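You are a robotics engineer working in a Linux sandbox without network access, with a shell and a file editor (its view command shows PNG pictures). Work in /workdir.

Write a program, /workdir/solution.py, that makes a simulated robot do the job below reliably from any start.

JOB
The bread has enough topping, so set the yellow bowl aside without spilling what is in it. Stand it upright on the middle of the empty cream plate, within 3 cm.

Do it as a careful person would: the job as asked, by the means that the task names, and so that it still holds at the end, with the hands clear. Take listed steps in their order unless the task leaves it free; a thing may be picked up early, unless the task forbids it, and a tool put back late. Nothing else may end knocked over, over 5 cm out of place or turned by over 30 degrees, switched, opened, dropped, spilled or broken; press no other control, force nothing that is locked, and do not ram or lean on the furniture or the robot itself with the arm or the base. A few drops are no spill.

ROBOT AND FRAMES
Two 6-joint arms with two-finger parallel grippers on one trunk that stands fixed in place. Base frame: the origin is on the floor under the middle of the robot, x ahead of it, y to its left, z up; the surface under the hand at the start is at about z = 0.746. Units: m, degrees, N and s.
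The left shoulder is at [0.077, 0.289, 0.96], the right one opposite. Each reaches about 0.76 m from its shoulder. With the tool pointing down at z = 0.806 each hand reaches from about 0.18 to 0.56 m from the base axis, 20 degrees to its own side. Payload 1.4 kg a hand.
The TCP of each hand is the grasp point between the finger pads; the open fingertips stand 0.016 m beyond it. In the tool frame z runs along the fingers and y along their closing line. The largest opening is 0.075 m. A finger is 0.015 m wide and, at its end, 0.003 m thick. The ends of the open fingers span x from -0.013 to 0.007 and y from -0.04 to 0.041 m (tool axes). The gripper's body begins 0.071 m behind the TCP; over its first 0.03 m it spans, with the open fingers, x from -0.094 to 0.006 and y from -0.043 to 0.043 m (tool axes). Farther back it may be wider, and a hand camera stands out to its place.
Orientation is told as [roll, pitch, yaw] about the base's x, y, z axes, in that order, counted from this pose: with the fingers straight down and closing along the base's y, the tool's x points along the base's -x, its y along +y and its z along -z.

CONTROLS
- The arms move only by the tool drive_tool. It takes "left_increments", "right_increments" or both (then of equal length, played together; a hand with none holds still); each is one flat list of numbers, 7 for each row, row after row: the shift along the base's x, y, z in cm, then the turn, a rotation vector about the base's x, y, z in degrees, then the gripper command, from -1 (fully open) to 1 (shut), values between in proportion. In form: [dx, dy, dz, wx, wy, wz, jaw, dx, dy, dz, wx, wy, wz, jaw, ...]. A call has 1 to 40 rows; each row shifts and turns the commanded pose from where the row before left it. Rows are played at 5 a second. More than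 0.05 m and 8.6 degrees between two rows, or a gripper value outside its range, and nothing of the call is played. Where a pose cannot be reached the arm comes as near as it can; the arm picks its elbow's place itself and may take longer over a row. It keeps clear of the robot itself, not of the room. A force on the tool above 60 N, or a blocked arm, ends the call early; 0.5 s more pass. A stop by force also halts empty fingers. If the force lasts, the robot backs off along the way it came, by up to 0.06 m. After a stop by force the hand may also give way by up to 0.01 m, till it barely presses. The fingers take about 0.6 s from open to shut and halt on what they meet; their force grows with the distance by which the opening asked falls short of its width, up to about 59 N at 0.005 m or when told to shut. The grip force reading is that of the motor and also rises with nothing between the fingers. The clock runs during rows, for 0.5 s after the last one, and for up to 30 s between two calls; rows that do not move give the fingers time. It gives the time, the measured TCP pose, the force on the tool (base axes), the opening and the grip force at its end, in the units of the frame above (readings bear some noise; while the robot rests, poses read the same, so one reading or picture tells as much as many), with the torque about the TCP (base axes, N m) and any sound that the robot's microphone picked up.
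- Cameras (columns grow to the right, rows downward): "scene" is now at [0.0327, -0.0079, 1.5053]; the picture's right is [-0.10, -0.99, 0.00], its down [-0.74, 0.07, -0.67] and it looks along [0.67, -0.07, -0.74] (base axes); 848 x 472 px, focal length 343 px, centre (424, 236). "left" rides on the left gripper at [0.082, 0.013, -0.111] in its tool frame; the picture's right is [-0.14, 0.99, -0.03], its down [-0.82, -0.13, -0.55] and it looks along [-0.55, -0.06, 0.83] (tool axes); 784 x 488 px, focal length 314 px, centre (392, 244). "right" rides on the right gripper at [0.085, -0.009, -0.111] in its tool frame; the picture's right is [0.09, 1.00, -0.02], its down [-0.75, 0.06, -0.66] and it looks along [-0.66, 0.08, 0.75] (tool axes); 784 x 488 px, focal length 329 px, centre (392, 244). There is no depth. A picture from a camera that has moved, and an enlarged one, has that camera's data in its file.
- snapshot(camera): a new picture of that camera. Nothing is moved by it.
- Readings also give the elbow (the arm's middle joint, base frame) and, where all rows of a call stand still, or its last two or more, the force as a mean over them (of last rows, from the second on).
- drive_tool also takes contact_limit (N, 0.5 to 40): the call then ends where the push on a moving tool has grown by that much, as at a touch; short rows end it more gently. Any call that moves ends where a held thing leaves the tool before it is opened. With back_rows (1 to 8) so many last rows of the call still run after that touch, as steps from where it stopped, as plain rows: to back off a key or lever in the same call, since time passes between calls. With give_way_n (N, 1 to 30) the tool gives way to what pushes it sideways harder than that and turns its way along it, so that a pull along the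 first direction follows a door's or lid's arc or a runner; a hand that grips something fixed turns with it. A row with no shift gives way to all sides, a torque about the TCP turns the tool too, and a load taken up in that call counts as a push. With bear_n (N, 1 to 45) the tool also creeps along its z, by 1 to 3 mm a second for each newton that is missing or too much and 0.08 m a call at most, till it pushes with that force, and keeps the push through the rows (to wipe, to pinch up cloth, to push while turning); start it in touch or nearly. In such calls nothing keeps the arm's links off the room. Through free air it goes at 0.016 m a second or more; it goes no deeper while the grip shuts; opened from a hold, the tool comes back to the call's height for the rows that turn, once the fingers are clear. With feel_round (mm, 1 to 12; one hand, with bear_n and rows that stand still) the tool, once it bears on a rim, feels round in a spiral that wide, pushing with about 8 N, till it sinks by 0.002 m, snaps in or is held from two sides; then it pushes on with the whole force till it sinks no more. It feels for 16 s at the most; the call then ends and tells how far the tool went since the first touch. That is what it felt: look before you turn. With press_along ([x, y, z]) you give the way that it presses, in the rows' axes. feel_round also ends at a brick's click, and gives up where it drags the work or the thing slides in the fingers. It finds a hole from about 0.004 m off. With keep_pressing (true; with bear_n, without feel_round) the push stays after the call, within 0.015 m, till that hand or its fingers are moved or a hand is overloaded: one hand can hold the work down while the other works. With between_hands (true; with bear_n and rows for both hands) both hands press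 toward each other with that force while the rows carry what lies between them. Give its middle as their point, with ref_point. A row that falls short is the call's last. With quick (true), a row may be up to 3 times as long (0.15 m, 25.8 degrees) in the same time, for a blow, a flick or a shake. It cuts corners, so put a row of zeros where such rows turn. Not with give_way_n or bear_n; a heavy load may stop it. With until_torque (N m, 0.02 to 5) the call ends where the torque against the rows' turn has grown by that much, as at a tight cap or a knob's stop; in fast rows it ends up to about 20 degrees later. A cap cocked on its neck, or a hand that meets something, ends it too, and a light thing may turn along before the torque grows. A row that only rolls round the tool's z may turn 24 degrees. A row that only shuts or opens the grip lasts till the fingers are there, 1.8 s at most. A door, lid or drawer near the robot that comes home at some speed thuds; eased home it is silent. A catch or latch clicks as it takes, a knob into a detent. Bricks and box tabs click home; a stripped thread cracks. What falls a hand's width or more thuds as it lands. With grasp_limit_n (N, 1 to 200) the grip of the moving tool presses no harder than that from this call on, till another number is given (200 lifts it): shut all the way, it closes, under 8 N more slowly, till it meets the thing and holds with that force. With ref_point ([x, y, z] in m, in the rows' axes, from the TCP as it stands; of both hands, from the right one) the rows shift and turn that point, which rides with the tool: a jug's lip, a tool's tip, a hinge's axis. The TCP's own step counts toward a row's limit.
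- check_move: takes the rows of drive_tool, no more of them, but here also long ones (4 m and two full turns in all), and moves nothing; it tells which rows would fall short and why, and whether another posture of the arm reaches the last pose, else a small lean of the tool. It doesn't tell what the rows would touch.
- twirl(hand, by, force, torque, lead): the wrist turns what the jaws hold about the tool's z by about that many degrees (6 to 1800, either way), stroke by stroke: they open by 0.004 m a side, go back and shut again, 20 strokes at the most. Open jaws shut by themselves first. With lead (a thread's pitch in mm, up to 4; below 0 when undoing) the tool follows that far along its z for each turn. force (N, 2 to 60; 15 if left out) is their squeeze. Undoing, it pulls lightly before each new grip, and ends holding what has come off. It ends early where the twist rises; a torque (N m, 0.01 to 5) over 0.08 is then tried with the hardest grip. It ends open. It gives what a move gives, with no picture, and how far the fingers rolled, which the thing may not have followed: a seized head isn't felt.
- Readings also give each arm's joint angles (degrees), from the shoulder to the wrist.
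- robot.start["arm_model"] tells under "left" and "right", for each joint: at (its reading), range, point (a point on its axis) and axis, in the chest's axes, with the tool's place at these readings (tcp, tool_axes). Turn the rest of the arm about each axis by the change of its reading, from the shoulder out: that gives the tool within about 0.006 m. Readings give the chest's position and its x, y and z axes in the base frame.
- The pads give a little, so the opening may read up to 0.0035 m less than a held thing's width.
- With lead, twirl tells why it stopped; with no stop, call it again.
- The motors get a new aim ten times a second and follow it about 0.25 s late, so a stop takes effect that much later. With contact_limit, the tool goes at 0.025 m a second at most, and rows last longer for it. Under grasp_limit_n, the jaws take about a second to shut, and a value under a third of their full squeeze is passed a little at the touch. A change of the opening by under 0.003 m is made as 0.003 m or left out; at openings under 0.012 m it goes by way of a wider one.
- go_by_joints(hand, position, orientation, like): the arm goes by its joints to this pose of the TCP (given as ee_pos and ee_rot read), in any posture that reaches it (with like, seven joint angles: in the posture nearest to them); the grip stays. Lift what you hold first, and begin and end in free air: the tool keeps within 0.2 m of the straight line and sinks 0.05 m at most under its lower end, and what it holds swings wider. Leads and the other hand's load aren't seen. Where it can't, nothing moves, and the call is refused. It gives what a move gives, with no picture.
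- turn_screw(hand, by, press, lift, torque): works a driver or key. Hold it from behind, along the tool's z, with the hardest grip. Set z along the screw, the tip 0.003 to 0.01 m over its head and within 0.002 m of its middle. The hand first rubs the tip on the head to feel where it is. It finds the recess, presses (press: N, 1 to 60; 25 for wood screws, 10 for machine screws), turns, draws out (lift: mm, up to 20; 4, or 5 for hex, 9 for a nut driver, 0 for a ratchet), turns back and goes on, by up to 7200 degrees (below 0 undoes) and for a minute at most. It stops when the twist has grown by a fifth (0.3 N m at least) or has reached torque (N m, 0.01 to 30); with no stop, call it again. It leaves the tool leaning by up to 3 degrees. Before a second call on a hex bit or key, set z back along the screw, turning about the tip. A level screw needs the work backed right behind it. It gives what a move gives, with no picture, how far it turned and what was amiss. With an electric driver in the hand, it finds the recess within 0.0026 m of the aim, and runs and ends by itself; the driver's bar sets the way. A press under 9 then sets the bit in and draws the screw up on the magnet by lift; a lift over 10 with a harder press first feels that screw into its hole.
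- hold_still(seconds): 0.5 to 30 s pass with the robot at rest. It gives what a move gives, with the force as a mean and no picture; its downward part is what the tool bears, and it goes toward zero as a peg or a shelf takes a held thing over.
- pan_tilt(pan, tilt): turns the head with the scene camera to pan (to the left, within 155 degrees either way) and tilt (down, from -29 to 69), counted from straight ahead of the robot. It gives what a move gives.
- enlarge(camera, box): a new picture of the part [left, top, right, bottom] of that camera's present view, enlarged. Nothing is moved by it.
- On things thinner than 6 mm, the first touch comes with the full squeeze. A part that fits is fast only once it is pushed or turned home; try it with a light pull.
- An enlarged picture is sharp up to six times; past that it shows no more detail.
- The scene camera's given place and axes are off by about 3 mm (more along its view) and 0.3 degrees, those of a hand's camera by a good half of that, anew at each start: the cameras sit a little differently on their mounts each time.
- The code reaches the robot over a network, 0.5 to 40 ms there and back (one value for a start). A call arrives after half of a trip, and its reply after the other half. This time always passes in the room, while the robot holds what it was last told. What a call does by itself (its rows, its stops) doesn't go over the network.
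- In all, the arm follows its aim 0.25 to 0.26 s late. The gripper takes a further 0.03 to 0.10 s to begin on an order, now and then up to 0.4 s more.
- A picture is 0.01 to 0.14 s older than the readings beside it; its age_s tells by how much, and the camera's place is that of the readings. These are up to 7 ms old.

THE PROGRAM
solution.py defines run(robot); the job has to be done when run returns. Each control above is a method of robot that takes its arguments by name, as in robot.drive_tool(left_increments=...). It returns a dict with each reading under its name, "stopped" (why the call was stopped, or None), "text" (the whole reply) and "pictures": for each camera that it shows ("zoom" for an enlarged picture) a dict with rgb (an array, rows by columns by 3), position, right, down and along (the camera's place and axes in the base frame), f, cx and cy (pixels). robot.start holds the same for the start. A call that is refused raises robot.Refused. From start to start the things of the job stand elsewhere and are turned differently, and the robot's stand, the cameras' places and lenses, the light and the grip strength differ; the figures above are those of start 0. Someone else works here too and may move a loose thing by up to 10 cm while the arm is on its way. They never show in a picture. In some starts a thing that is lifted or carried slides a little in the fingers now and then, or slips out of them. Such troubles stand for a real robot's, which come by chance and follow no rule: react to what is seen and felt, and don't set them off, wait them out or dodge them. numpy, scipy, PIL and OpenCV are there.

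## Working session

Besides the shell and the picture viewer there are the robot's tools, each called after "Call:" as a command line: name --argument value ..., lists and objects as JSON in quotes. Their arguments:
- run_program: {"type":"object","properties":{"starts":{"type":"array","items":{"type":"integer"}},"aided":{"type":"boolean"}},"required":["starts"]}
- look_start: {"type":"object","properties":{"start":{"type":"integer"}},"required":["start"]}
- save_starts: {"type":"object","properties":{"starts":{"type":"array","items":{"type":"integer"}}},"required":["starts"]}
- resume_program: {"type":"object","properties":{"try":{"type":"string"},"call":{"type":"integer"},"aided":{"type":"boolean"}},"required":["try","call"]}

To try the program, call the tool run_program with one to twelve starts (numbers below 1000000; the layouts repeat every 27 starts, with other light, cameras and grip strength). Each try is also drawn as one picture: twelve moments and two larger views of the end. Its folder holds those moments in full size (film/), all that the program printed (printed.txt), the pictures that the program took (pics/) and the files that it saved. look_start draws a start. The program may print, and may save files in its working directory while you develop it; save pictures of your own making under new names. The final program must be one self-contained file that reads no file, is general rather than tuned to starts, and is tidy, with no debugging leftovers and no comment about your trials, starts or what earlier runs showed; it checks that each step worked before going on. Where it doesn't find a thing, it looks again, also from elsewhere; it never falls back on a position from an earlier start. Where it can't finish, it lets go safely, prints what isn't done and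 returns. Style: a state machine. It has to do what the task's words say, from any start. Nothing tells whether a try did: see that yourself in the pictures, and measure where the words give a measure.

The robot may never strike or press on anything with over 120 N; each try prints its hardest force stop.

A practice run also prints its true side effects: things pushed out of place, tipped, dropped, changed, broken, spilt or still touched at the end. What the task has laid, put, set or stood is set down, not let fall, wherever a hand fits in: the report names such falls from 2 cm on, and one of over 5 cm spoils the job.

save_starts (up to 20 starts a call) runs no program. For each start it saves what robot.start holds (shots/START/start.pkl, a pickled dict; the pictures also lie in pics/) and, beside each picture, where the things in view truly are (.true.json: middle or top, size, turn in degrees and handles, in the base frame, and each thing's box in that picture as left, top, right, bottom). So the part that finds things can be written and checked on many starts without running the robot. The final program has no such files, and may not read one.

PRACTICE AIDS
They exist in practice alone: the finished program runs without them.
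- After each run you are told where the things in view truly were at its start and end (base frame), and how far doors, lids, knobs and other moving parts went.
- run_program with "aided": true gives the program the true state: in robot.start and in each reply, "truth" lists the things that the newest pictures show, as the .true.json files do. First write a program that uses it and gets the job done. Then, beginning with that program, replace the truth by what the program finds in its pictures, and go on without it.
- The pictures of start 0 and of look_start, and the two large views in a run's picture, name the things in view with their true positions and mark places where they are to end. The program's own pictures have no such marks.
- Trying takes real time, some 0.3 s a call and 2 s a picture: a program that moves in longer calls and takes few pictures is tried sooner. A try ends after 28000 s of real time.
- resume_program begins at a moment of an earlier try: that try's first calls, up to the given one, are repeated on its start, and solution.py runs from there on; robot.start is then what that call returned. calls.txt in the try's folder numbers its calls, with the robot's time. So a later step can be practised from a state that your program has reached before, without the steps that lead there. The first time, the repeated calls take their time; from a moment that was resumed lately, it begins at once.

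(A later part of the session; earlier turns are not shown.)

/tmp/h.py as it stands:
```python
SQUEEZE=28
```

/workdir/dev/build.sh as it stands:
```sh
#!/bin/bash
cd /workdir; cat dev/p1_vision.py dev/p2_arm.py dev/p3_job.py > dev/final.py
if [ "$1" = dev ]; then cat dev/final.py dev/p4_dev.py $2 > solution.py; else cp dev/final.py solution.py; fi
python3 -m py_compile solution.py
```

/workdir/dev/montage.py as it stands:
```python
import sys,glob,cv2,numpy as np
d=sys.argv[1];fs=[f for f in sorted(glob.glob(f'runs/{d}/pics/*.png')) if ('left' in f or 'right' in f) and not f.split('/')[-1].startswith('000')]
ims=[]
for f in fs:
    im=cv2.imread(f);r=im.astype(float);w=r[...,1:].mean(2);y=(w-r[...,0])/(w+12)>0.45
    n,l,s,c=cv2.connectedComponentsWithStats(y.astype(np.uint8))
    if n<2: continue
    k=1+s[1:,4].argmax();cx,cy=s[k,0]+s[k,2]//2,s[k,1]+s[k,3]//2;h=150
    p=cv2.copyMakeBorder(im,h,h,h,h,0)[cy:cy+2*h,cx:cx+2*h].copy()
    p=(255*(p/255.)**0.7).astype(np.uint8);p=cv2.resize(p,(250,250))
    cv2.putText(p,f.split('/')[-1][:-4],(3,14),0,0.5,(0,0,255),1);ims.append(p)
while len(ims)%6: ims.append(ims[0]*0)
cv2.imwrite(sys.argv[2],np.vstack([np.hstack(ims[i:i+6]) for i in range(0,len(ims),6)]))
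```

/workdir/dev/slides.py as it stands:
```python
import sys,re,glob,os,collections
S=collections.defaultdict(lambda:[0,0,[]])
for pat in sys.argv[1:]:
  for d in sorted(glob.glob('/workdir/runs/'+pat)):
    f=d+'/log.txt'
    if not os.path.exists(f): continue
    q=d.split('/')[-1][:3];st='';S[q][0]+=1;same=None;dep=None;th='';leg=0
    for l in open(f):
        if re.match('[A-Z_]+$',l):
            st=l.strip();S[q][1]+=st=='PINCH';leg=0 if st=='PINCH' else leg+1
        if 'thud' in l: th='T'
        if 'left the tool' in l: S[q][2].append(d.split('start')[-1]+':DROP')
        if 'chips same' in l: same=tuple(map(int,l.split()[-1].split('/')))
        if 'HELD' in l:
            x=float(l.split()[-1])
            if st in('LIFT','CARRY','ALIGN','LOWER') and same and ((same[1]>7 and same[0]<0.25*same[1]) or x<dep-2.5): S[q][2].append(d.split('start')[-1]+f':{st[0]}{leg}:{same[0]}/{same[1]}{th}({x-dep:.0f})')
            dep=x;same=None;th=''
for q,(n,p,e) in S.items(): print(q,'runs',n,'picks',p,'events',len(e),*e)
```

Call:
run_program --starts '[417,418,419,420,421,422,21,22,23,24,25,26]'

```text
start 417: the program ran to its end; ended at 100 s after 91 calls; force stops 0; side effects: none; picture: runs/051_start417/film.png
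truly, at the start (base frame, m): yellow bowl middle [0.507, -0.279, 0.785], turned 9.0 degrees; plate middle [0.532, 0.157, 0.769], turned 163.0 degrees; chocolate chip middle [0.5, -0.307, 0.77], turned 48.0 degrees; chocolate chip middle [0.494, -0.298, 0.769], turned 74.0 degrees; chocolate chip middle [0.512, -0.307, 0.769], turned -87.0 degrees; chocolate chip middle [0.523, -0.315, 0.776], turned -28.0 degrees; chocolate chip middle [0.519, -0.307, 0.773], turned 80.0 degrees; chocolate chip middle [0.523, -0.299, 0.779], turned 165.0 degrees; chocolate chip middle [0.506, -0.283, 0.769], turned -80.0 degrees; chocolate chip middle [0.532, -0.303, 0.782], turned 73.0 degrees; chocolate chip middle [0.519, -0.287, 0.769], turned 67.0 degrees; chocolate chip middle [0.535, -0.295, 0.769], turned -71.0 degrees; chocolate chip middle [0.531, -0.285, 0.772], turned -105.0 degrees; chocolate chip middle [0.528, -0.276, 0.769], turned -30.0 degrees; chocolate chip middle [0.539, -0.282, 0.77], turned 77.0 degrees
truly, at the end (base frame, m): yellow bowl middle [0.539, 0.159, 0.795], turned 58.0 degrees; plate middle [0.532, 0.157, 0.769], turned 163.0 degrees; pink bowl middle [0.613, 0.575, 0.785], turned -65.0 degrees; chocolate chip middle [0.52, 0.172, 0.78], turned 4.0 degrees; chocolate chip middle [0.537, 0.186, 0.78], turned 16.0 degrees
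The bowl stands 43.6 cm from the plate's middle.
The bowl stands 25.5 cm from the plate's middle.
The bowl stands 0.9 cm from the plate's middle.
Done: the bowl stands upright on the middle of the plate, and no spill is seen.

start 418: the program ran to its end; ended at 60 s after 53 calls; force stops 0; side effects: none; picture: runs/051_start418/film.png
truly, at the start (base frame, m): yellow bowl middle [0.437, -0.121, 0.769], turned -6.0 degrees; plate middle [0.587, 0.194, 0.754], turned 48.0 degrees; chocolate chip middle [0.439, -0.103, 0.753], turned -65.0 degrees; chocolate chip middle [0.443, -0.115, 0.753], turned -10.0 degrees; chocolate chip middle [0.454, -0.15, 0.767], turned 58.0 degrees; chocolate chip middle [0.442, -0.15, 0.758], turned 66.0 degrees; chocolate chip middle [0.449, -0.153, 0.755], turned -125.0 degrees; chocolate chip middle [0.435, -0.124, 0.753], turned -95.0 degrees; chocolate chip middle [0.434, -0.149, 0.754], turned -102.0 degrees; chocolate chip middle [0.423, -0.146, 0.754], turned 34.0 degrees; chocolate chip middle [0.457, -0.151, 0.757], turned 174.0 degrees; chocolate chip middle [0.447, -0.144, 0.763], turned 150.0 degrees; chocolate chip middle [0.458, -0.123, 0.754], turned -45.0 degrees; chocolate chip middle [0.42, -0.135, 0.754], turned 59.0 degrees; chocolate chip middle [0.446, -0.132, 0.753], turned 52.0 degrees; chocolate chip middle [0.458, -0.133, 0.756], turned -120.0 degrees
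truly, at the end (base frame, m): yellow bowl middle [0.593, 0.191, 0.779], turned 45.0 degrees; plate middle [0.591, 0.193, 0.754], turned 48.0 degrees; pink bowl middle [0.578, 0.685, 0.769], turned -109.0 degrees
The bowl stands 34.8 cm from the plate's middle.
The bowl stands 0.4 cm from the plate's middle.
Done: the bowl stands upright on the middle of the plate, and no spill is seen.

start 419: the program ran to its end; ended at 62 s after 55 calls; force stops 0; side effects: none; picture: runs/051_start419/film.png
truly, at the start (base frame, m): yellow bowl middle [0.568, -0.051, 0.778], turned -9.0 degrees; plate middle [0.497, 0.227, 0.763], turned -144.0 degrees; chocolate chip middle [0.575, -0.046, 0.763], turned -12.0 degrees; chocolate chip middle [0.551, -0.065, 0.763], turned 56.0 degrees; chocolate chip middle [0.566, -0.055, 0.763], turned -97.0 degrees; chocolate chip middle [0.553, -0.076, 0.764], turned 31.0 degrees; chocolate chip middle [0.577, -0.063, 0.763], turned 49.0 degrees; chocolate chip middle [0.589, -0.055, 0.763], turned -47.0 degrees; chocolate chip middle [0.578, -0.075, 0.773], turned 148.0 degrees; chocolate chip middle [0.564, -0.08, 0.763], turned -104.0 degrees; chocolate chip middle [0.589, -0.065, 0.766], turned -123.0 degrees; chocolate chip middle [0.579, -0.071, 0.763], turned -49.0 degrees; chocolate chip middle [0.572, -0.081, 0.767], turned 63.0 degrees; chocolate chip middle [0.584, -0.082, 0.776], turned 56.0 degrees; chocolate chip middle [0.598, -0.064, 0.764], turned 60.0 degrees; chocolate chip middle [0.573, -0.09, 0.77], turned -46.0 degrees
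truly, at the end (base frame, m): yellow bowl middle [0.502, 0.228, 0.789], turned 24.0 degrees; plate middle [0.497, 0.227, 0.763], turned -144.0 degrees; chocolate chip middle [0.493, 0.244, 0.773], turned -34.0 degrees; chocolate chip middle [0.483, 0.23, 0.773], turned 30.0 degrees; chocolate chip middle [0.478, 0.219, 0.773], turned 56.0 degrees; chocolate chip middle [0.505, 0.238, 0.773], turned 27.0 degrees; chocolate chip middle [0.501, 0.224, 0.773], turned -63.0 degrees; chocolate chip middle [0.494, 0.213, 0.774], turned 50.0 degrees; chocolate chip middle [0.52, 0.238, 0.774], turned -15.0 degrees; chocolate chip middle [0.513, 0.228, 0.774], turned 87.0 degrees; chocolate chip middle [0.509, 0.22, 0.773], turned -44.0 degrees; chocolate chip middle [0.524, 0.231, 0.776], turned -99.0 degrees; chocolate chip middle [0.499, 0.2, 0.774], turned 93.0 degrees; chocolate chip middle [0.52, 0.222, 0.773], turned -21.0 degrees; chocolate chip middle [0.534, 0.235, 0.774], turned 87.0 degrees; chocolate chip middle [0.509, 0.207, 0.773], turned -74.0 degrees
The bowl stands 28.6 cm from the plate's middle.
The bowl stands 0.7 cm from the plate's middle.
Done: the bowl stands upright on the middle of the plate, and no spill is seen.

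start 420: the program ran to its end; ended at 107 s after 90 calls; force stops 0; side effects: chip bowl was pushed out of place; chip bowl was pushed out of place; chip bowl was pushed out of place; picture: runs/051_start420/film.png
truly, at the start (base frame, m): yellow bowl middle [0.534, -0.268, 0.771], turned 148.0 degrees; plate middle [0.533, 0.151, 0.756], turned 33.0 degrees; chocolate chip middle [0.543, -0.285, 0.756], turned 148.0 degrees; chocolate chip middle [0.562, -0.281, 0.757], turned -155.0 degrees
truly, at the end (base frame, m): yellow bowl middle [0.535, 0.155, 0.782], turned 54.0 degrees; plate middle [0.533, 0.151, 0.756], turned 33.0 degrees; pink bowl middle [0.562, 0.637, 0.771], turned -54.0 degrees; chocolate chip middle [0.524, 0.179, 0.767], turned -27.0 degrees
The bowl stands 41.8 cm from the plate's middle.
The bowl stands 26.2 cm from the plate's middle.
The bowl stands 0.6 cm from the plate's middle.
Not fully done: the bowl is in place, but 2 chip(s) seem spilled.

start 421: the program ran to its end; ended at 99 s after 90 calls; force stops 0; side effects: none; picture: runs/051_start421/film.png
truly, at the start (base frame, m): yellow bowl middle [0.503, -0.177, 0.773], turned 25.0 degrees; plate middle [0.569, 0.135, 0.758], turned 70.0 degrees; chocolate chip middle [0.495, -0.161, 0.757], turned -34.0 degrees; chocolate chip middle [0.506, -0.169, 0.757], turned 22.0 degrees; chocolate chip middle [0.477, -0.193, 0.758], turned 82.0 degrees; chocolate chip middle [0.505, -0.206, 0.758], turned 65.0 degrees; chocolate chip middle [0.496, -0.198, 0.758], turned 90.0 degrees; chocolate chip middle [0.523, -0.168, 0.758], turned -13.0 degrees; chocolate chip middle [0.504, -0.181, 0.757], turned -63.0 degrees;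 chocolate chip middle [0.528, -0.206, 0.765], turned -12.0 degrees; chocolate chip middle [0.516, -0.202, 0.758], turned -70.0 degrees; chocolate chip middle [0.523, -0.2, 0.762], turned 97.0 degrees; chocolate chip middle [0.517, -0.181, 0.757], turned 83.0 degrees; chocolate chip middle [0.528, -0.176, 0.76], turned -89.0 degrees; chocolate chip middle [0.535, -0.171, 0.758], turned 94.0 degrees; chocolate chip middle [0.524, -0.191, 0.767], turned -179.0 degrees
truly, at the end (base frame, m): yellow bowl middle [0.573, 0.14, 0.783], turned 48.0 degrees; plate middle [0.569, 0.135, 0.758], turned 70.0 degrees
The bowl stands 31.7 cm from the plate's middle.
The bowl stands 25.7 cm from the plate's middle.
The bowl stands 0.6 cm from the plate's middle.
Done: the bowl stands upright on the middle of the plate, and no spill is seen.

start 422: the program ran to its end; ended at 64 s after 55 calls; force stops 0; side effects: none; picture: runs/051_start422/film.png
truly, at the start (base frame, m): yellow bowl middle [0.566, -0.085, 0.765], turned -54.0 degrees; plate middle [0.642, 0.14, 0.75], turned 104.0 degrees; chocolate chip middle [0.58, -0.074, 0.75], turned -113.0 degrees
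truly, at the end (base frame, m): yellow bowl middle [0.644, 0.142, 0.776], turned -12.0 degrees; plate middle [0.642, 0.14, 0.75], turned 104.0 degrees
The bowl stands 23.8 cm from the plate's middle.
The bowl stands 0.5 cm from the plate's middle.
Done: the bowl stands upright on the middle of the plate, and no spill is seen.

start 21: the program ran to its end; ended at 112 s after 90 calls; force stops 0; side effects: none; picture: runs/051_start21/film.png
truly, at the start (base frame, m): yellow bowl middle [0.552, -0.208, 0.766], turned 106.0 degrees; plate middle [0.575, 0.1, 0.751], turned 136.0 degrees; chocolate chip middle [0.535, -0.213, 0.751], turned 47.0 degrees; chocolate chip middle [0.544, -0.204, 0.75], turned 103.0 degrees; chocolate chip middle [0.546, -0.187, 0.751], turned 68.0 degrees; chocolate chip middle [0.548, -0.226, 0.75], turned 106.0 degrees; chocolate chip middle [0.551, -0.175, 0.751], turned 175.0 degrees; chocolate chip middle [0.555, -0.183, 0.753], turned -8.0 degrees; chocolate chip middle [0.556, -0.208, 0.751], turned 18.0 degrees; chocolate chip middle [0.559, -0.195, 0.751], turned 165.0 degrees; chocolate chip middle [0.572, -0.18, 0.764], turned 171.0 degrees; chocolate chip middle [0.569, -0.189, 0.76], turned -97.0 degrees; chocolate chip middle [0.565, -0.19, 0.75], turned 66.0 degrees; chocolate chip middle [0.564, -0.236, 0.751], turned 163.0 degrees; chocolate chip middle [0.564, -0.178, 0.751], turned 27.0 degrees; chocolate chip middle [0.572, -0.178, 0.754], turned -73.0 degrees
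truly, at the end (base frame, m): yellow bowl middle [0.576, 0.105, 0.776], turned 33.0 degrees; plate middle [0.575, 0.1, 0.751], turned 136.0 degrees
The bowl stands 30.8 cm from the plate's middle.
The bowl stands 23.2 cm from the plate's middle.
The bowl stands 0.7 cm from the plate's middle.
Done: the bowl stands upright on the middle of the plate, and no spill is seen.

start 22: the program ran to its end; ended at 97 s after 88 calls; force stops 0; side effects: none; picture: runs/051_start22/film.png
truly, at the start (base frame, m): yellow bowl middle [0.58, -0.097, 0.765], turned 48.0 degrees; plate middle [0.596, 0.215, 0.75], turned -38.0 degrees
truly, at the end (base frame, m): yellow bowl middle [0.6, 0.21, 0.776], turned 71.0 degrees; plate middle [0.596, 0.215, 0.75], turned -38.0 degrees
The bowl stands 31.1 cm from the plate's middle.
The bowl stands 27.1 cm from the plate's middle.
The bowl stands 0.8 cm from the plate's middle.
Done: the bowl stands upright on the middle of the plate, and no spill is seen.

start 23: the program ran to its end; ended at 72 s after 56 calls; force stops 0; side effects: none; picture: runs/051_start23/film.png
truly, at the start (base frame, m): yellow bowl middle [0.563, -0.109, 0.778], turned -72.0 degrees; plate middle [0.5, 0.192, 0.763], turned 169.0 degrees; chocolate chip middle [0.543, -0.137, 0.776], turned -8.0 degrees; chocolate chip middle [0.546, -0.128, 0.772], turned 84.0 degrees; chocolate chip middle [0.55, -0.081, 0.764], turned -16.0 degrees; chocolate chip middle [0.56, -0.133, 0.766], turned 173.0 degrees; chocolate chip middle [0.558, -0.109, 0.763], turned -161.0 degrees; chocolate chip middle [0.565, -0.141, 0.763], turned -3.0 degrees; chocolate chip middle [0.567, -0.09, 0.763], turned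 -72.0 degrees; chocolate chip middle [0.57, -0.113, 0.763], turned -76.0 degrees; chocolate chip middle [0.58, -0.103, 0.763], turned -131.0 degrees
truly, at the end (base frame, m): yellow bowl middle [0.513, 0.191, 0.789], turned -32.0 degrees; plate middle [0.5, 0.192, 0.763], turned 169.0 degrees; chocolate chip middle [0.501, 0.196, 0.774], turned 48.0 degrees; chocolate chip middle [0.511, 0.203, 0.773], turned -41.0 degrees; chocolate chip middle [0.501, 0.183, 0.774], turned 34.0 degrees; pink bowl middle [0.515, 0.72, 0.778], turned -118.0 degrees; chocolate chip middle [0.5, 0.173, 0.773], turned -46.0 degrees; chocolate chip middle [0.515, 0.187, 0.773], turned -125.0 degrees; chocolate chip middle [0.533, 0.203, 0.773], turned -107.0 degrees; chocolate chip middle [0.51, 0.176, 0.773], turned -35.0 degrees; chocolate chip middle [0.532, 0.191, 0.773], turned -6.0 degrees; chocolate chip middle [0.519, 0.175, 0.775], turned -117.0 degrees; chocolate chip middle [0.504, 0.161, 0.774], turned -177.0 degrees; chocolate chip middle [0.526, 0.182, 0.773], turned 34.0 degrees; chocolate chip middle [0.514, 0.166, 0.773], turned 29.0 degrees; chocolate chip middle [0.543, 0.191, 0.774], turned -68.0 degrees
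The bowl stands 30.6 cm from the plate's middle.
The bowl stands 1.4 cm from the plate's middle.
Done: the bowl stands upright on the middle of the plate, and no spill is seen.

start 24: the program ran to its end; ended at 71 s after 56 calls; force stops 0; side effects: none; picture: runs/051_start24/film.png
truly, at the start (base frame, m): yellow bowl middle [0.544, -0.247, 0.765], turned -150.0 degrees; plate middle [0.589, 0.1, 0.75], turned -99.0 degrees; chocolate chip middle [0.54, -0.218, 0.75], turned -111.0 degrees; chocolate chip middle [0.553, -0.262, 0.75], turned 150.0 degrees; chocolate chip middle [0.549, -0.225, 0.75], turned -85.0 degrees
truly, at the end (base frame, m): yellow bowl middle [0.594, 0.099, 0.775], turned 146.0 degrees; plate middle [0.589, 0.1, 0.75], turned -99.0 degrees
The bowl stands 34.8 cm from the plate's middle.
The bowl stands 0.8 cm from the plate's middle.
Done: the bowl stands upright on the middle of the plate, and no spill is seen.

start 25: the program ran to its end; ended at 60 s after 48 calls; force stops 0; side effects: none; picture: runs/051_start25/film.png
truly, at the start (base frame, m): yellow bowl middle [0.559, -0.173, 0.774], turned 73.0 degrees; plate middle [0.503, 0.167, 0.759], turned -88.0 degrees; chocolate chip middle [0.693, 0.006, 0.765], turned 159.0 degrees
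truly, at the end (base frame, m): yellow bowl middle [0.506, 0.161, 0.785], turned 105.0 degrees; plate middle [0.503, 0.167, 0.759], turned -88.0 degrees; chocolate chip middle [0.49, 0.192, 0.774], turned -149.0 degrees; chocolate chip middle [0.485, 0.183, 0.77], turned 90.0 degrees; chocolate chip middle [0.503, 0.196, 0.773], turned -136.0 degrees; chocolate chip middle [0.496, 0.188, 0.77], turned 8.0 degrees; chocolate chip middle [0.516, 0.198, 0.773], turned -113.0 degrees; chocolate chip middle [0.508, 0.191, 0.77], turned 36.0 degrees; pink bowl middle [0.532, 0.705, 0.774], turned -83.0 degrees; chocolate chip middle [0.494, 0.176, 0.769], turned 93.0 degrees; chocolate chip middle [0.503, 0.182, 0.77], turned 158.0 degrees; chocolate chip middle [0.486, 0.168, 0.769], turned 34.0 degrees; chocolate chip middle [0.519, 0.189, 0.771], turned -53.0 degrees; chocolate chip middle [0.512, 0.182, 0.769], turned 24.0 degrees; chocolate chip middle [0.51, 0.173, 0.769], turned 49.0 degrees; chocolate chip middle [0.528, 0.188, 0.771], turned 35.0 degrees
The bowl stands 34.4 cm from the plate's middle.
The bowl stands 0.7 cm from the plate's middle.
Done: the bowl stands upright on the middle of the plate, and no spill is seen.

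start 26: the program ran to its end; ended at 64 s after 52 calls; force stops 0; side effects: none; picture: runs/051_start26/film.png
truly, at the start (base frame, m): yellow bowl middle [0.564, -0.254, 0.769], turned -95.0 degrees; plate middle [0.563, 0.03, 0.753], turned -143.0 degrees; chocolate chip middle [0.563, -0.223, 0.754], turned -38.0 degrees
truly, at the end (base frame, m): yellow bowl middle [0.569, 0.028, 0.779], turned 21.0 degrees; plate middle [0.563, 0.03, 0.753], turned -143.0 degrees
The bowl stands 28.2 cm from the plate's middle.
The bowl stands 0.8 cm from the plate's middle.
Done: the bowl stands upright on the middle of the plate, and no spill is seen.
```

```bash
cd /workdir && python3 dev/montage.py 051_start420 /tmp/m420.png && ls runs/051_start420/pics/*zoom*.png | tail -5 && python3 - <<'E'
import cv2,glob,numpy as np
m=cv2.imread('/tmp/m420.png');z=sorted(glob.glob('/workdir/runs/051_start420/pics/*zoom*.png'))[-3:]
r=np.hstack([cv2.resize(cv2.imread(f),(500,278)) for f in z])
cv2.imwrite('/tmp/m420.png',np.vstack([m,r]))
E
```

```text
runs/051_start420/pics/053_zoom.png
runs/051_start420/pics/079_zoom.png
runs/051_start420/pics/103_zoom.png
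runs/051_start420/pics/104_zoom.png
runs/051_start420/pics/105_zoom.png
```

View /tmp/m420.png

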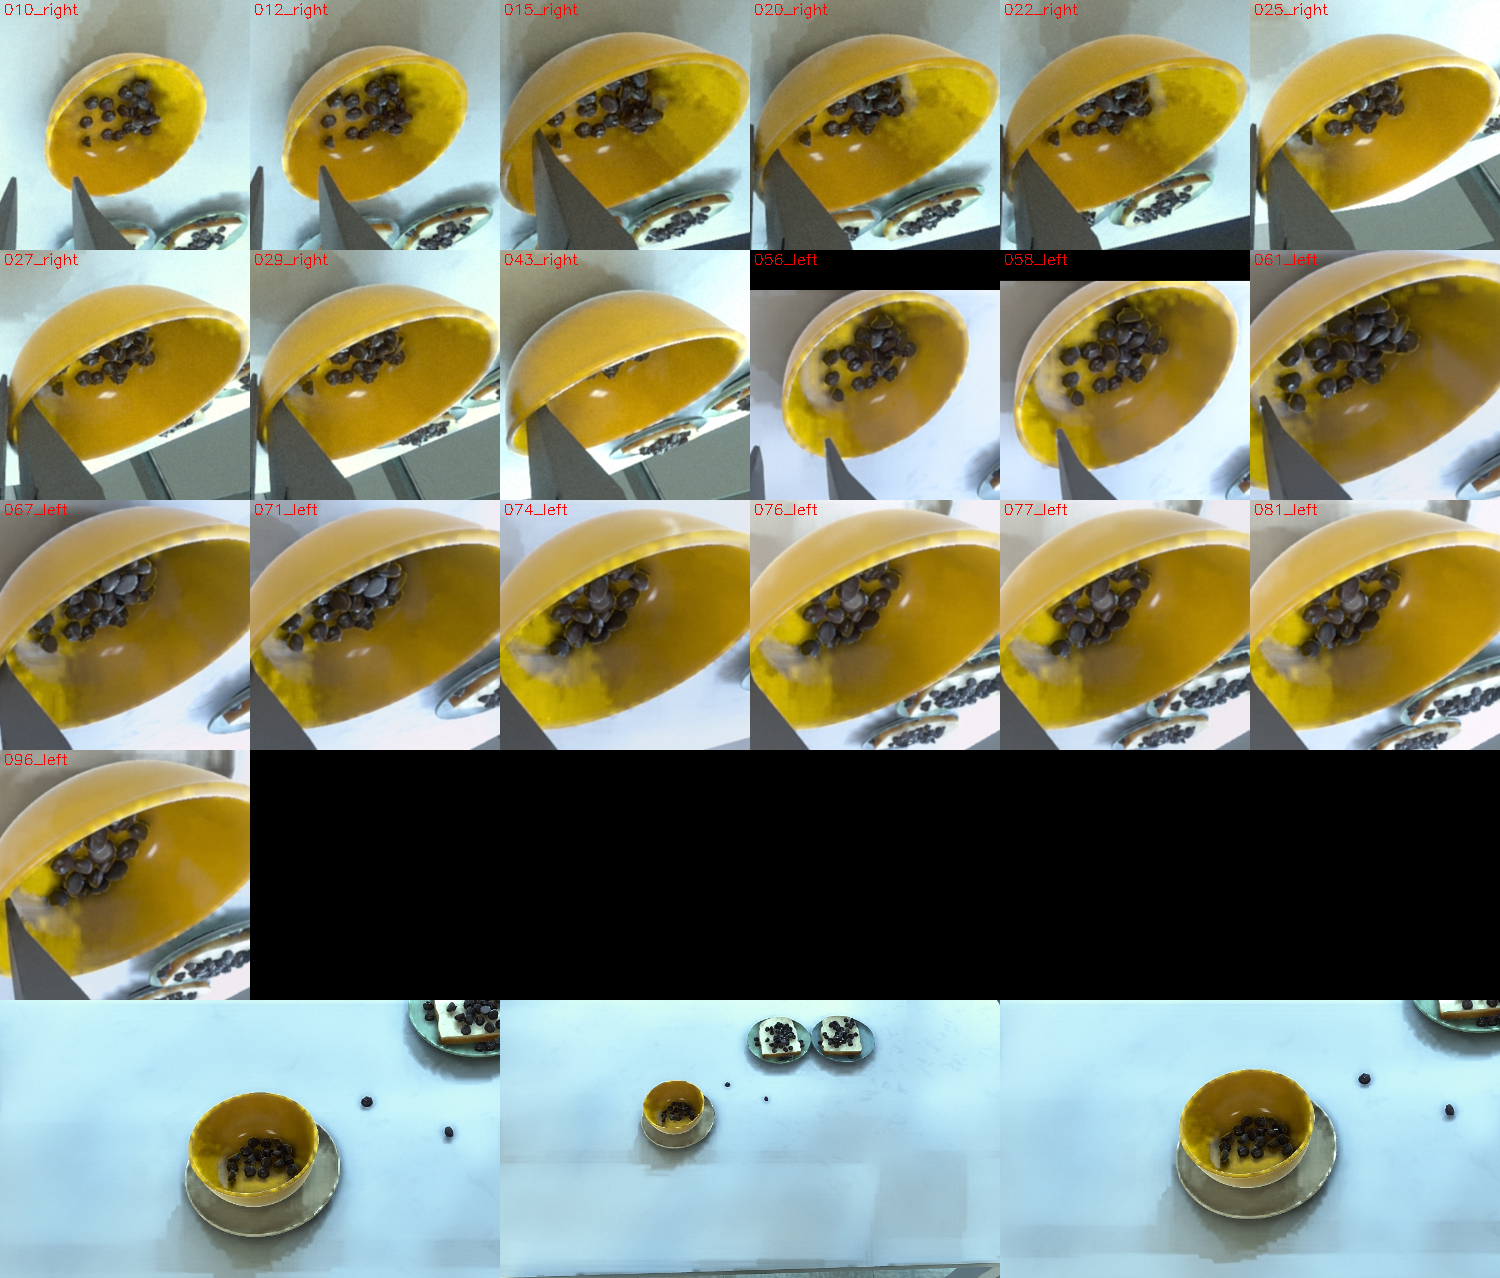

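View /workdir/runs/051_start22/film.png

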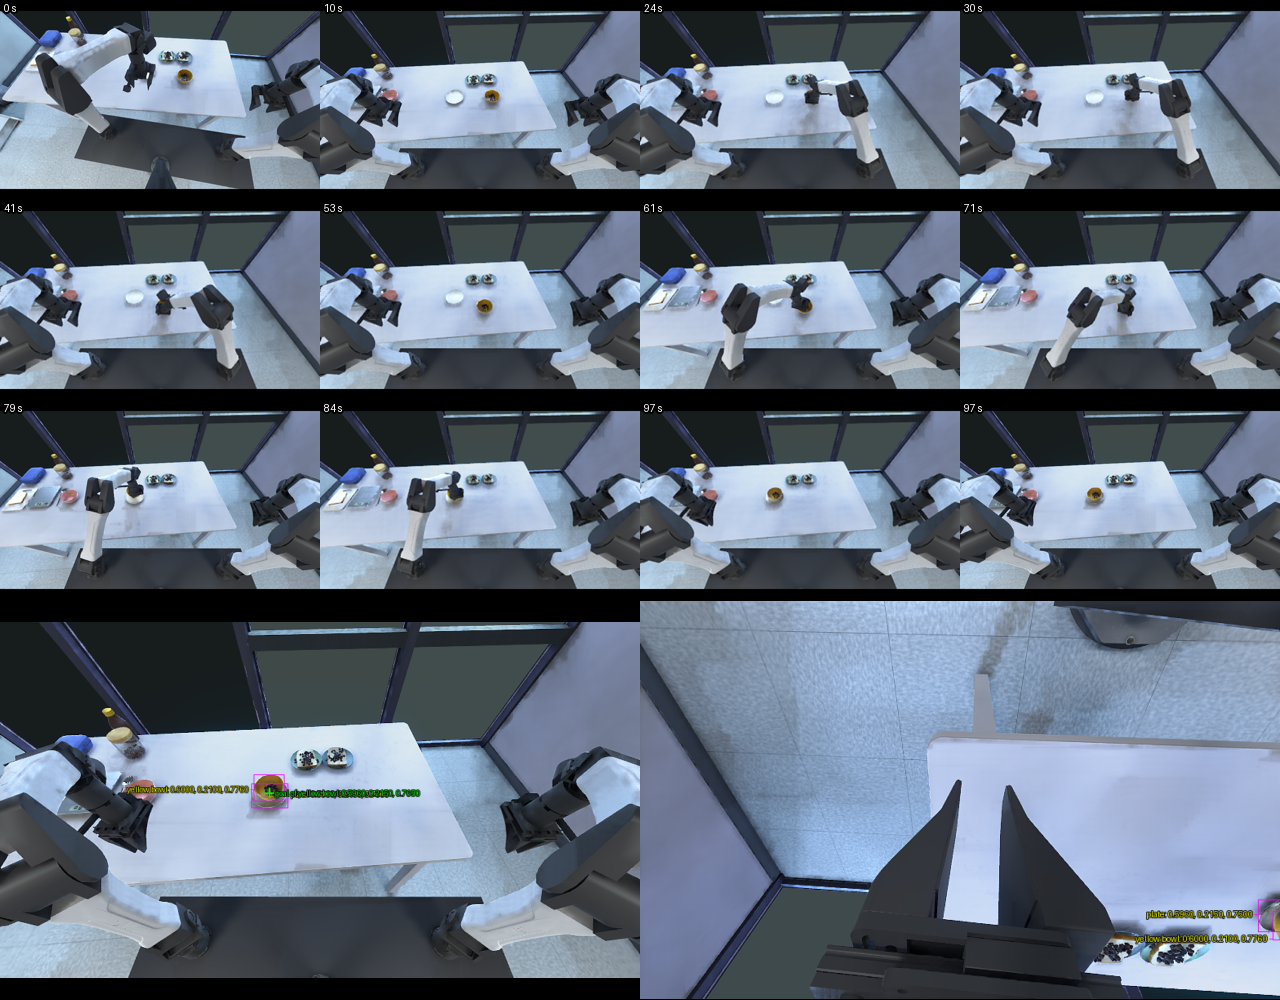

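```bash
cd /workdir && echo "CARRY_HEIGHT=0.08" > /tmp/h.py && dev/build.sh dev /tmp/h.py
```

```text
(no output)
```

Call:
run_program --starts '[407,420,56,30,46,60,62,10]' --aided true

```text
start 407: the program ran to its end; ended at 114 s after 93 calls; force stops 0; side effects: none; picture: runs/052_start407/film.png
truly, at the start (base frame, m): yellow bowl middle [0.523, -0.219, 0.766], turned -74.0 degrees; plate middle [0.571, 0.198, 0.751], turned 83.0 degrees; chocolate chip middle [0.502, -0.246, 0.764], turned -10.0 degrees; chocolate chip middle [0.506, -0.237, 0.76], turned 82.0 degrees; chocolate chip middle [0.524, -0.252, 0.751], turned -6.0 degrees; chocolate chip middle [0.52, -0.243, 0.753], turned 171.0 degrees; chocolate chip middle [0.516, -0.232, 0.751], turned -16.0 degrees; chocolate chip middle [0.529, -0.24, 0.751], turned -113.0 degrees; chocolate chip middle [0.531, -0.223, 0.75], turned -78.0 degrees; chocolate chip middle [0.512, -0.19, 0.752], turned -18.0 degrees
truly, at the end (base frame, m): yellow bowl middle [0.58, 0.195, 0.777], turned 18.0 degrees; plate middle [0.573, 0.198, 0.751], turned 83.0 degrees
The bowl stands 41.8 cm from the plate's middle.
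The bowl stands 32.0 cm from the plate's middle.
The bowl stands 1.1 cm from the plate's middle.
Done: the bowl stands upright on the middle of the plate, and no spill is seen.

start 420: the program ran to its end; ended at 111 s after 91 calls; force stops 0; side effects: chip bowl was pushed out of place; picture: runs/052_start420/film.png
truly, at the start (base frame, m): yellow bowl middle [0.534, -0.268, 0.771], turned 148.0 degrees; plate middle [0.533, 0.151, 0.756], turned 33.0 degrees; chocolate chip middle [0.543, -0.285, 0.756], turned 148.0 degrees; chocolate chip middle [0.562, -0.281, 0.757], turned -155.0 degrees
truly, at the end (base frame, m): yellow bowl middle [0.535, 0.155, 0.782], turned 57.0 degrees; plate middle [0.533, 0.151, 0.756], turned 33.0 degrees; pink bowl middle [0.562, 0.637, 0.771], turned -54.0 degrees
The bowl stands 41.8 cm from the plate's middle.
The bowl stands 26.4 cm from the plate's middle.
The bowl stands 0.6 cm from the plate's middle.
Done: the bowl stands upright on the middle of the plate, and no spill is seen.

start 56: the program ran to its end; ended at 120 s after 96 calls; force stops 0; side effects: none; picture: runs/052_start56/film.png
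truly, at the start (base frame, m): yellow bowl middle [0.523, -0.219, 0.766], turned -74.0 degrees; plate middle [0.571, 0.198, 0.751], turned 83.0 degrees; chocolate chip middle [0.502, -0.246, 0.764], turned -10.0 degrees; chocolate chip middle [0.506, -0.237, 0.76], turned 82.0 degrees; chocolate chip middle [0.52, -0.243, 0.753], turned 171.0 degrees; chocolate chip middle [0.516, -0.232, 0.751], turned -16.0 degrees; chocolate chip middle [0.529, -0.24, 0.751], turned -113.0 degrees; chocolate chip middle [0.519, -0.219, 0.751], turned -163.0 degrees; chocolate chip middle [0.531, -0.223, 0.75], turned -78.0 degrees; chocolate chip middle [0.512, -0.19, 0.752], turned -18.0 degrees; chocolate chip middle [0.528, -0.201, 0.75], turned -74.0 degrees; chocolate chip middle [0.541, -0.214, 0.751], turned -134.0 degrees
truly, at the end (base frame, m): yellow bowl middle [0.577, 0.196, 0.777], turned 16.0 degrees; plate middle [0.571, 0.198, 0.751], turned 83.0 degrees
The bowl stands 41.9 cm from the plate's middle.
The bowl stands 31.7 cm from the plate's middle.
The bowl stands 1.0 cm from the plate's middle.
Done: the bowl stands upright on the middle of the plate, and no spill is seen.

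start 30: the program ran to its end; ended at 111 s after 91 calls; force stops 0; side effects: none; picture: runs/052_start30/film.png
truly, at the start (base frame, m): yellow bowl middle [0.564, -0.134, 0.777], turned -151.0 degrees; plate middle [0.622, 0.206, 0.761], turned -67.0 degrees; chocolate chip middle [0.56, -0.105, 0.762], turned -111.0 degrees; chocolate chip middle [0.569, -0.112, 0.762], turned -86.0 degrees; chocolate chip middle [0.589, -0.116, 0.762], turned -94.0 degrees
truly, at the end (base frame, m): yellow bowl middle [0.635, 0.199, 0.787], turned 84.0 degrees; plate middle [0.622, 0.206, 0.761], turned -67.0 degrees
The bowl stands 34.4 cm from the plate's middle.
The bowl stands 28.8 cm from the plate's middle.
The bowl stands 1.7 cm from the plate's middle.
Done: the bowl stands upright on the middle of the plate, and no spill is seen.

start 46: the program ran to its end; ended at 108 s after 91 calls; force stops 0; side effects: none; picture: runs/052_start46/film.png
truly, at the start (base frame, m): yellow bowl middle [0.615, -0.142, 0.775], turned 35.0 degrees; plate middle [0.535, 0.166, 0.759], turned -39.0 degrees; chocolate chip middle [0.612, -0.164, 0.76], turned 100.0 degrees; chocolate chip middle [0.616, -0.146, 0.759], turned -54.0 degrees; chocolate chip middle [0.617, -0.133, 0.759], turned 31.0 degrees; chocolate chip middle [0.622, -0.17, 0.76], turned 74.0 degrees; chocolate chip middle [0.63, -0.144, 0.759], turned 93.0 degrees; chocolate chip middle [0.632, -0.165, 0.76], turned -61.0 degrees; chocolate chip middle [0.638, -0.153, 0.769], turned -169.0 degrees; chocolate chip middle [0.639, -0.161, 0.764], turned 106.0 degrees; chocolate chip middle [0.633, -0.13, 0.759], turned -4.0 degrees; chocolate chip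 middle [0.636, -0.149, 0.759], turned -5.0 degrees; chocolate chip middle [0.64, -0.137, 0.762], turned -80.0 degrees; chocolate chip middle [0.648, -0.153, 0.773], turned 99.0 degrees; chocolate chip middle [0.645, -0.167, 0.767], turned -2.0 degrees; chocolate chip middle [0.646, -0.13, 0.76], turned 103.0 degrees
truly, at the end (base frame, m): yellow bowl middle [0.535, 0.169, 0.785], turned 69.0 degrees; plate middle [0.535, 0.166, 0.759], turned -39.0 degrees; chocolate chip middle [0.518, 0.174, 0.77], turned 1.0 degrees; chocolate chip middle [0.541, 0.189, 0.77], turned 29.0 degrees; chocolate chip middle [0.532, 0.174, 0.77], turned 55.0 degrees; chocolate chip middle [0.553, 0.195, 0.77], turned 157.0 degrees
The bowl stands 31.5 cm from the plate's middle.
The bowl stands 21.4 cm from the plate's middle.
The bowl stands 0.3 cm from the plate's middle.
Done: the bowl stands upright on the middle of the plate, and no spill is seen.

start 60: the program ran to its end; ended at 67 s after 51 calls; force stops 0; side effects: none; picture: runs/052_start60/film.png
truly, at the start (base frame, m): yellow bowl middle [0.535, -0.277, 0.772], turned 151.0 degrees; plate middle [0.599, 0.022, 0.757], turned -177.0 degrees; chocolate chip middle [0.526, -0.292, 0.757], turned 92.0 degrees; chocolate chip middle [0.545, -0.293, 0.756], turned 151.0 degrees
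truly, at the end (base frame, m): yellow bowl middle [0.601, 0.016, 0.782], turned 83.0 degrees; plate middle [0.599, 0.022, 0.757], turned -177.0 degrees
The bowl stands 30.5 cm from the plate's middle.
The bowl stands 0.9 cm from the plate's middle.
Done: the bowl stands upright on the middle of the plate, and no spill is seen.

start 62: the program ran to its end; ended at 58 s after 51 calls; force stops 0; side effects: none; picture: runs/052_start62/film.png
truly, at the start (base frame, m): yellow bowl middle [0.557, -0.059, 0.777], turned 45.0 degrees; plate middle [0.561, 0.158, 0.761], turned 154.0 degrees; chocolate chip middle [0.572, -0.044, 0.761], turned 6.0 degrees; chocolate chip middle [0.537, -0.083, 0.762], turned 101.0 degrees; chocolate chip middle [0.571, -0.059, 0.761], turned 103.0 degrees
truly, at the end (base frame, m): yellow bowl middle [0.571, 0.155, 0.787], turned 57.0 degrees; plate middle [0.561, 0.158, 0.761], turned 154.0 degrees; pink bowl middle [0.562, 0.672, 0.777], turned -65.0 degrees
The bowl stands 21.7 cm from the plate's middle.
The bowl stands 1.4 cm from the plate's middle.
Done: the bowl stands upright on the middle of the plate, and no spill is seen.

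start 10: the program ran to its end; ended at 115 s after 93 calls; force stops 0; side effects: chip bowl was pushed out of place; picture: runs/052_start10/film.png
truly, at the start (base frame, m): yellow bowl middle [0.54, -0.081, 0.772], turned -166.0 degrees; plate middle [0.677, 0.199, 0.756], turned -104.0 degrees; chocolate chip middle [0.513, -0.059, 0.769], turned -101.0 degrees; chocolate chip middle [0.522, -0.063, 0.766], turned -10.0 degrees; chocolate chip middle [0.544, -0.052, 0.757], turned -126.0 degrees; chocolate chip middle [0.551, -0.061, 0.757], turned -101.0 degrees; chocolate chip middle [0.536, -0.089, 0.756], turned -170.0 degrees; chocolate chip middle [0.569, -0.07, 0.757], turned -109.0 degrees; chocolate chip middle [0.545, -0.099, 0.756], turned 135.0 degrees
truly, at the end (base frame, m): yellow bowl middle [0.685, 0.204, 0.782], turned 52.0 degrees; plate middle [0.677, 0.199, 0.756], turned -104.0 degrees
The bowl stands 31.1 cm from the plate's middle.
The bowl stands 30.8 cm from the plate's middle.
The bowl stands 1.1 cm from the plate's middle.
Done: the bowl stands upright on the middle of the plate, and no spill is seen.
```

```bash
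cd /workdir && python3 dev/slides.py '052*'; dev/build.sh && cmp solution.py dev/candidate2.py && echo restored
```

```text
052 runs 8 picks 14 events 6 10:C1:0/14(-6) 30:C1:1/9(-2) 420:C1:0/14(-2) 46:C3:14/14(-3) 56:C1:0/14(0) 60:L6:7/14(-4)
restored
```

Call:
run_program --starts '[22]' --aided true

```text
start 22: the program ran to its end; ended at 101 s after 92 calls; force stops 0; side effects: none; picture: runs/053_start22/film.png
truly, at the start (base frame, m): yellow bowl middle [0.58, -0.097, 0.765], turned 48.0 degrees; plate middle [0.596, 0.215, 0.75], turned -38.0 degrees
truly, at the end (base frame, m): yellow bowl middle [0.603, 0.208, 0.776], turned 71.0 degrees; plate middle [0.596, 0.215, 0.75], turned -38.0 degrees
The bowl stands 31.1 cm from the plate's middle.
The bowl stands 27.1 cm from the plate's middle.
The bowl stands 1.2 cm from the plate's middle.
Done: the bowl stands upright on the middle of the plate, and no spill is seen.
```

```bash
cd /workdir && cmp solution.py runs/051_start26/solution.py && cmp solution.py runs/047_start405/solution.py && echo "identical to the tested program"; grep -cE "truth|open\(|pickle|_hook" solution.py; cat runs/047_*/printed.txt runs/051_*/printed.txt | grep -v "cm from" | sort | uniq -c
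```

```text
identical to the tested program
0
     23 Done: the bowl stands upright on the middle of the plate, and no spill is seen.
      1 Not fully done: the bowl is in place, but 2 chip(s) seem spilled.
```

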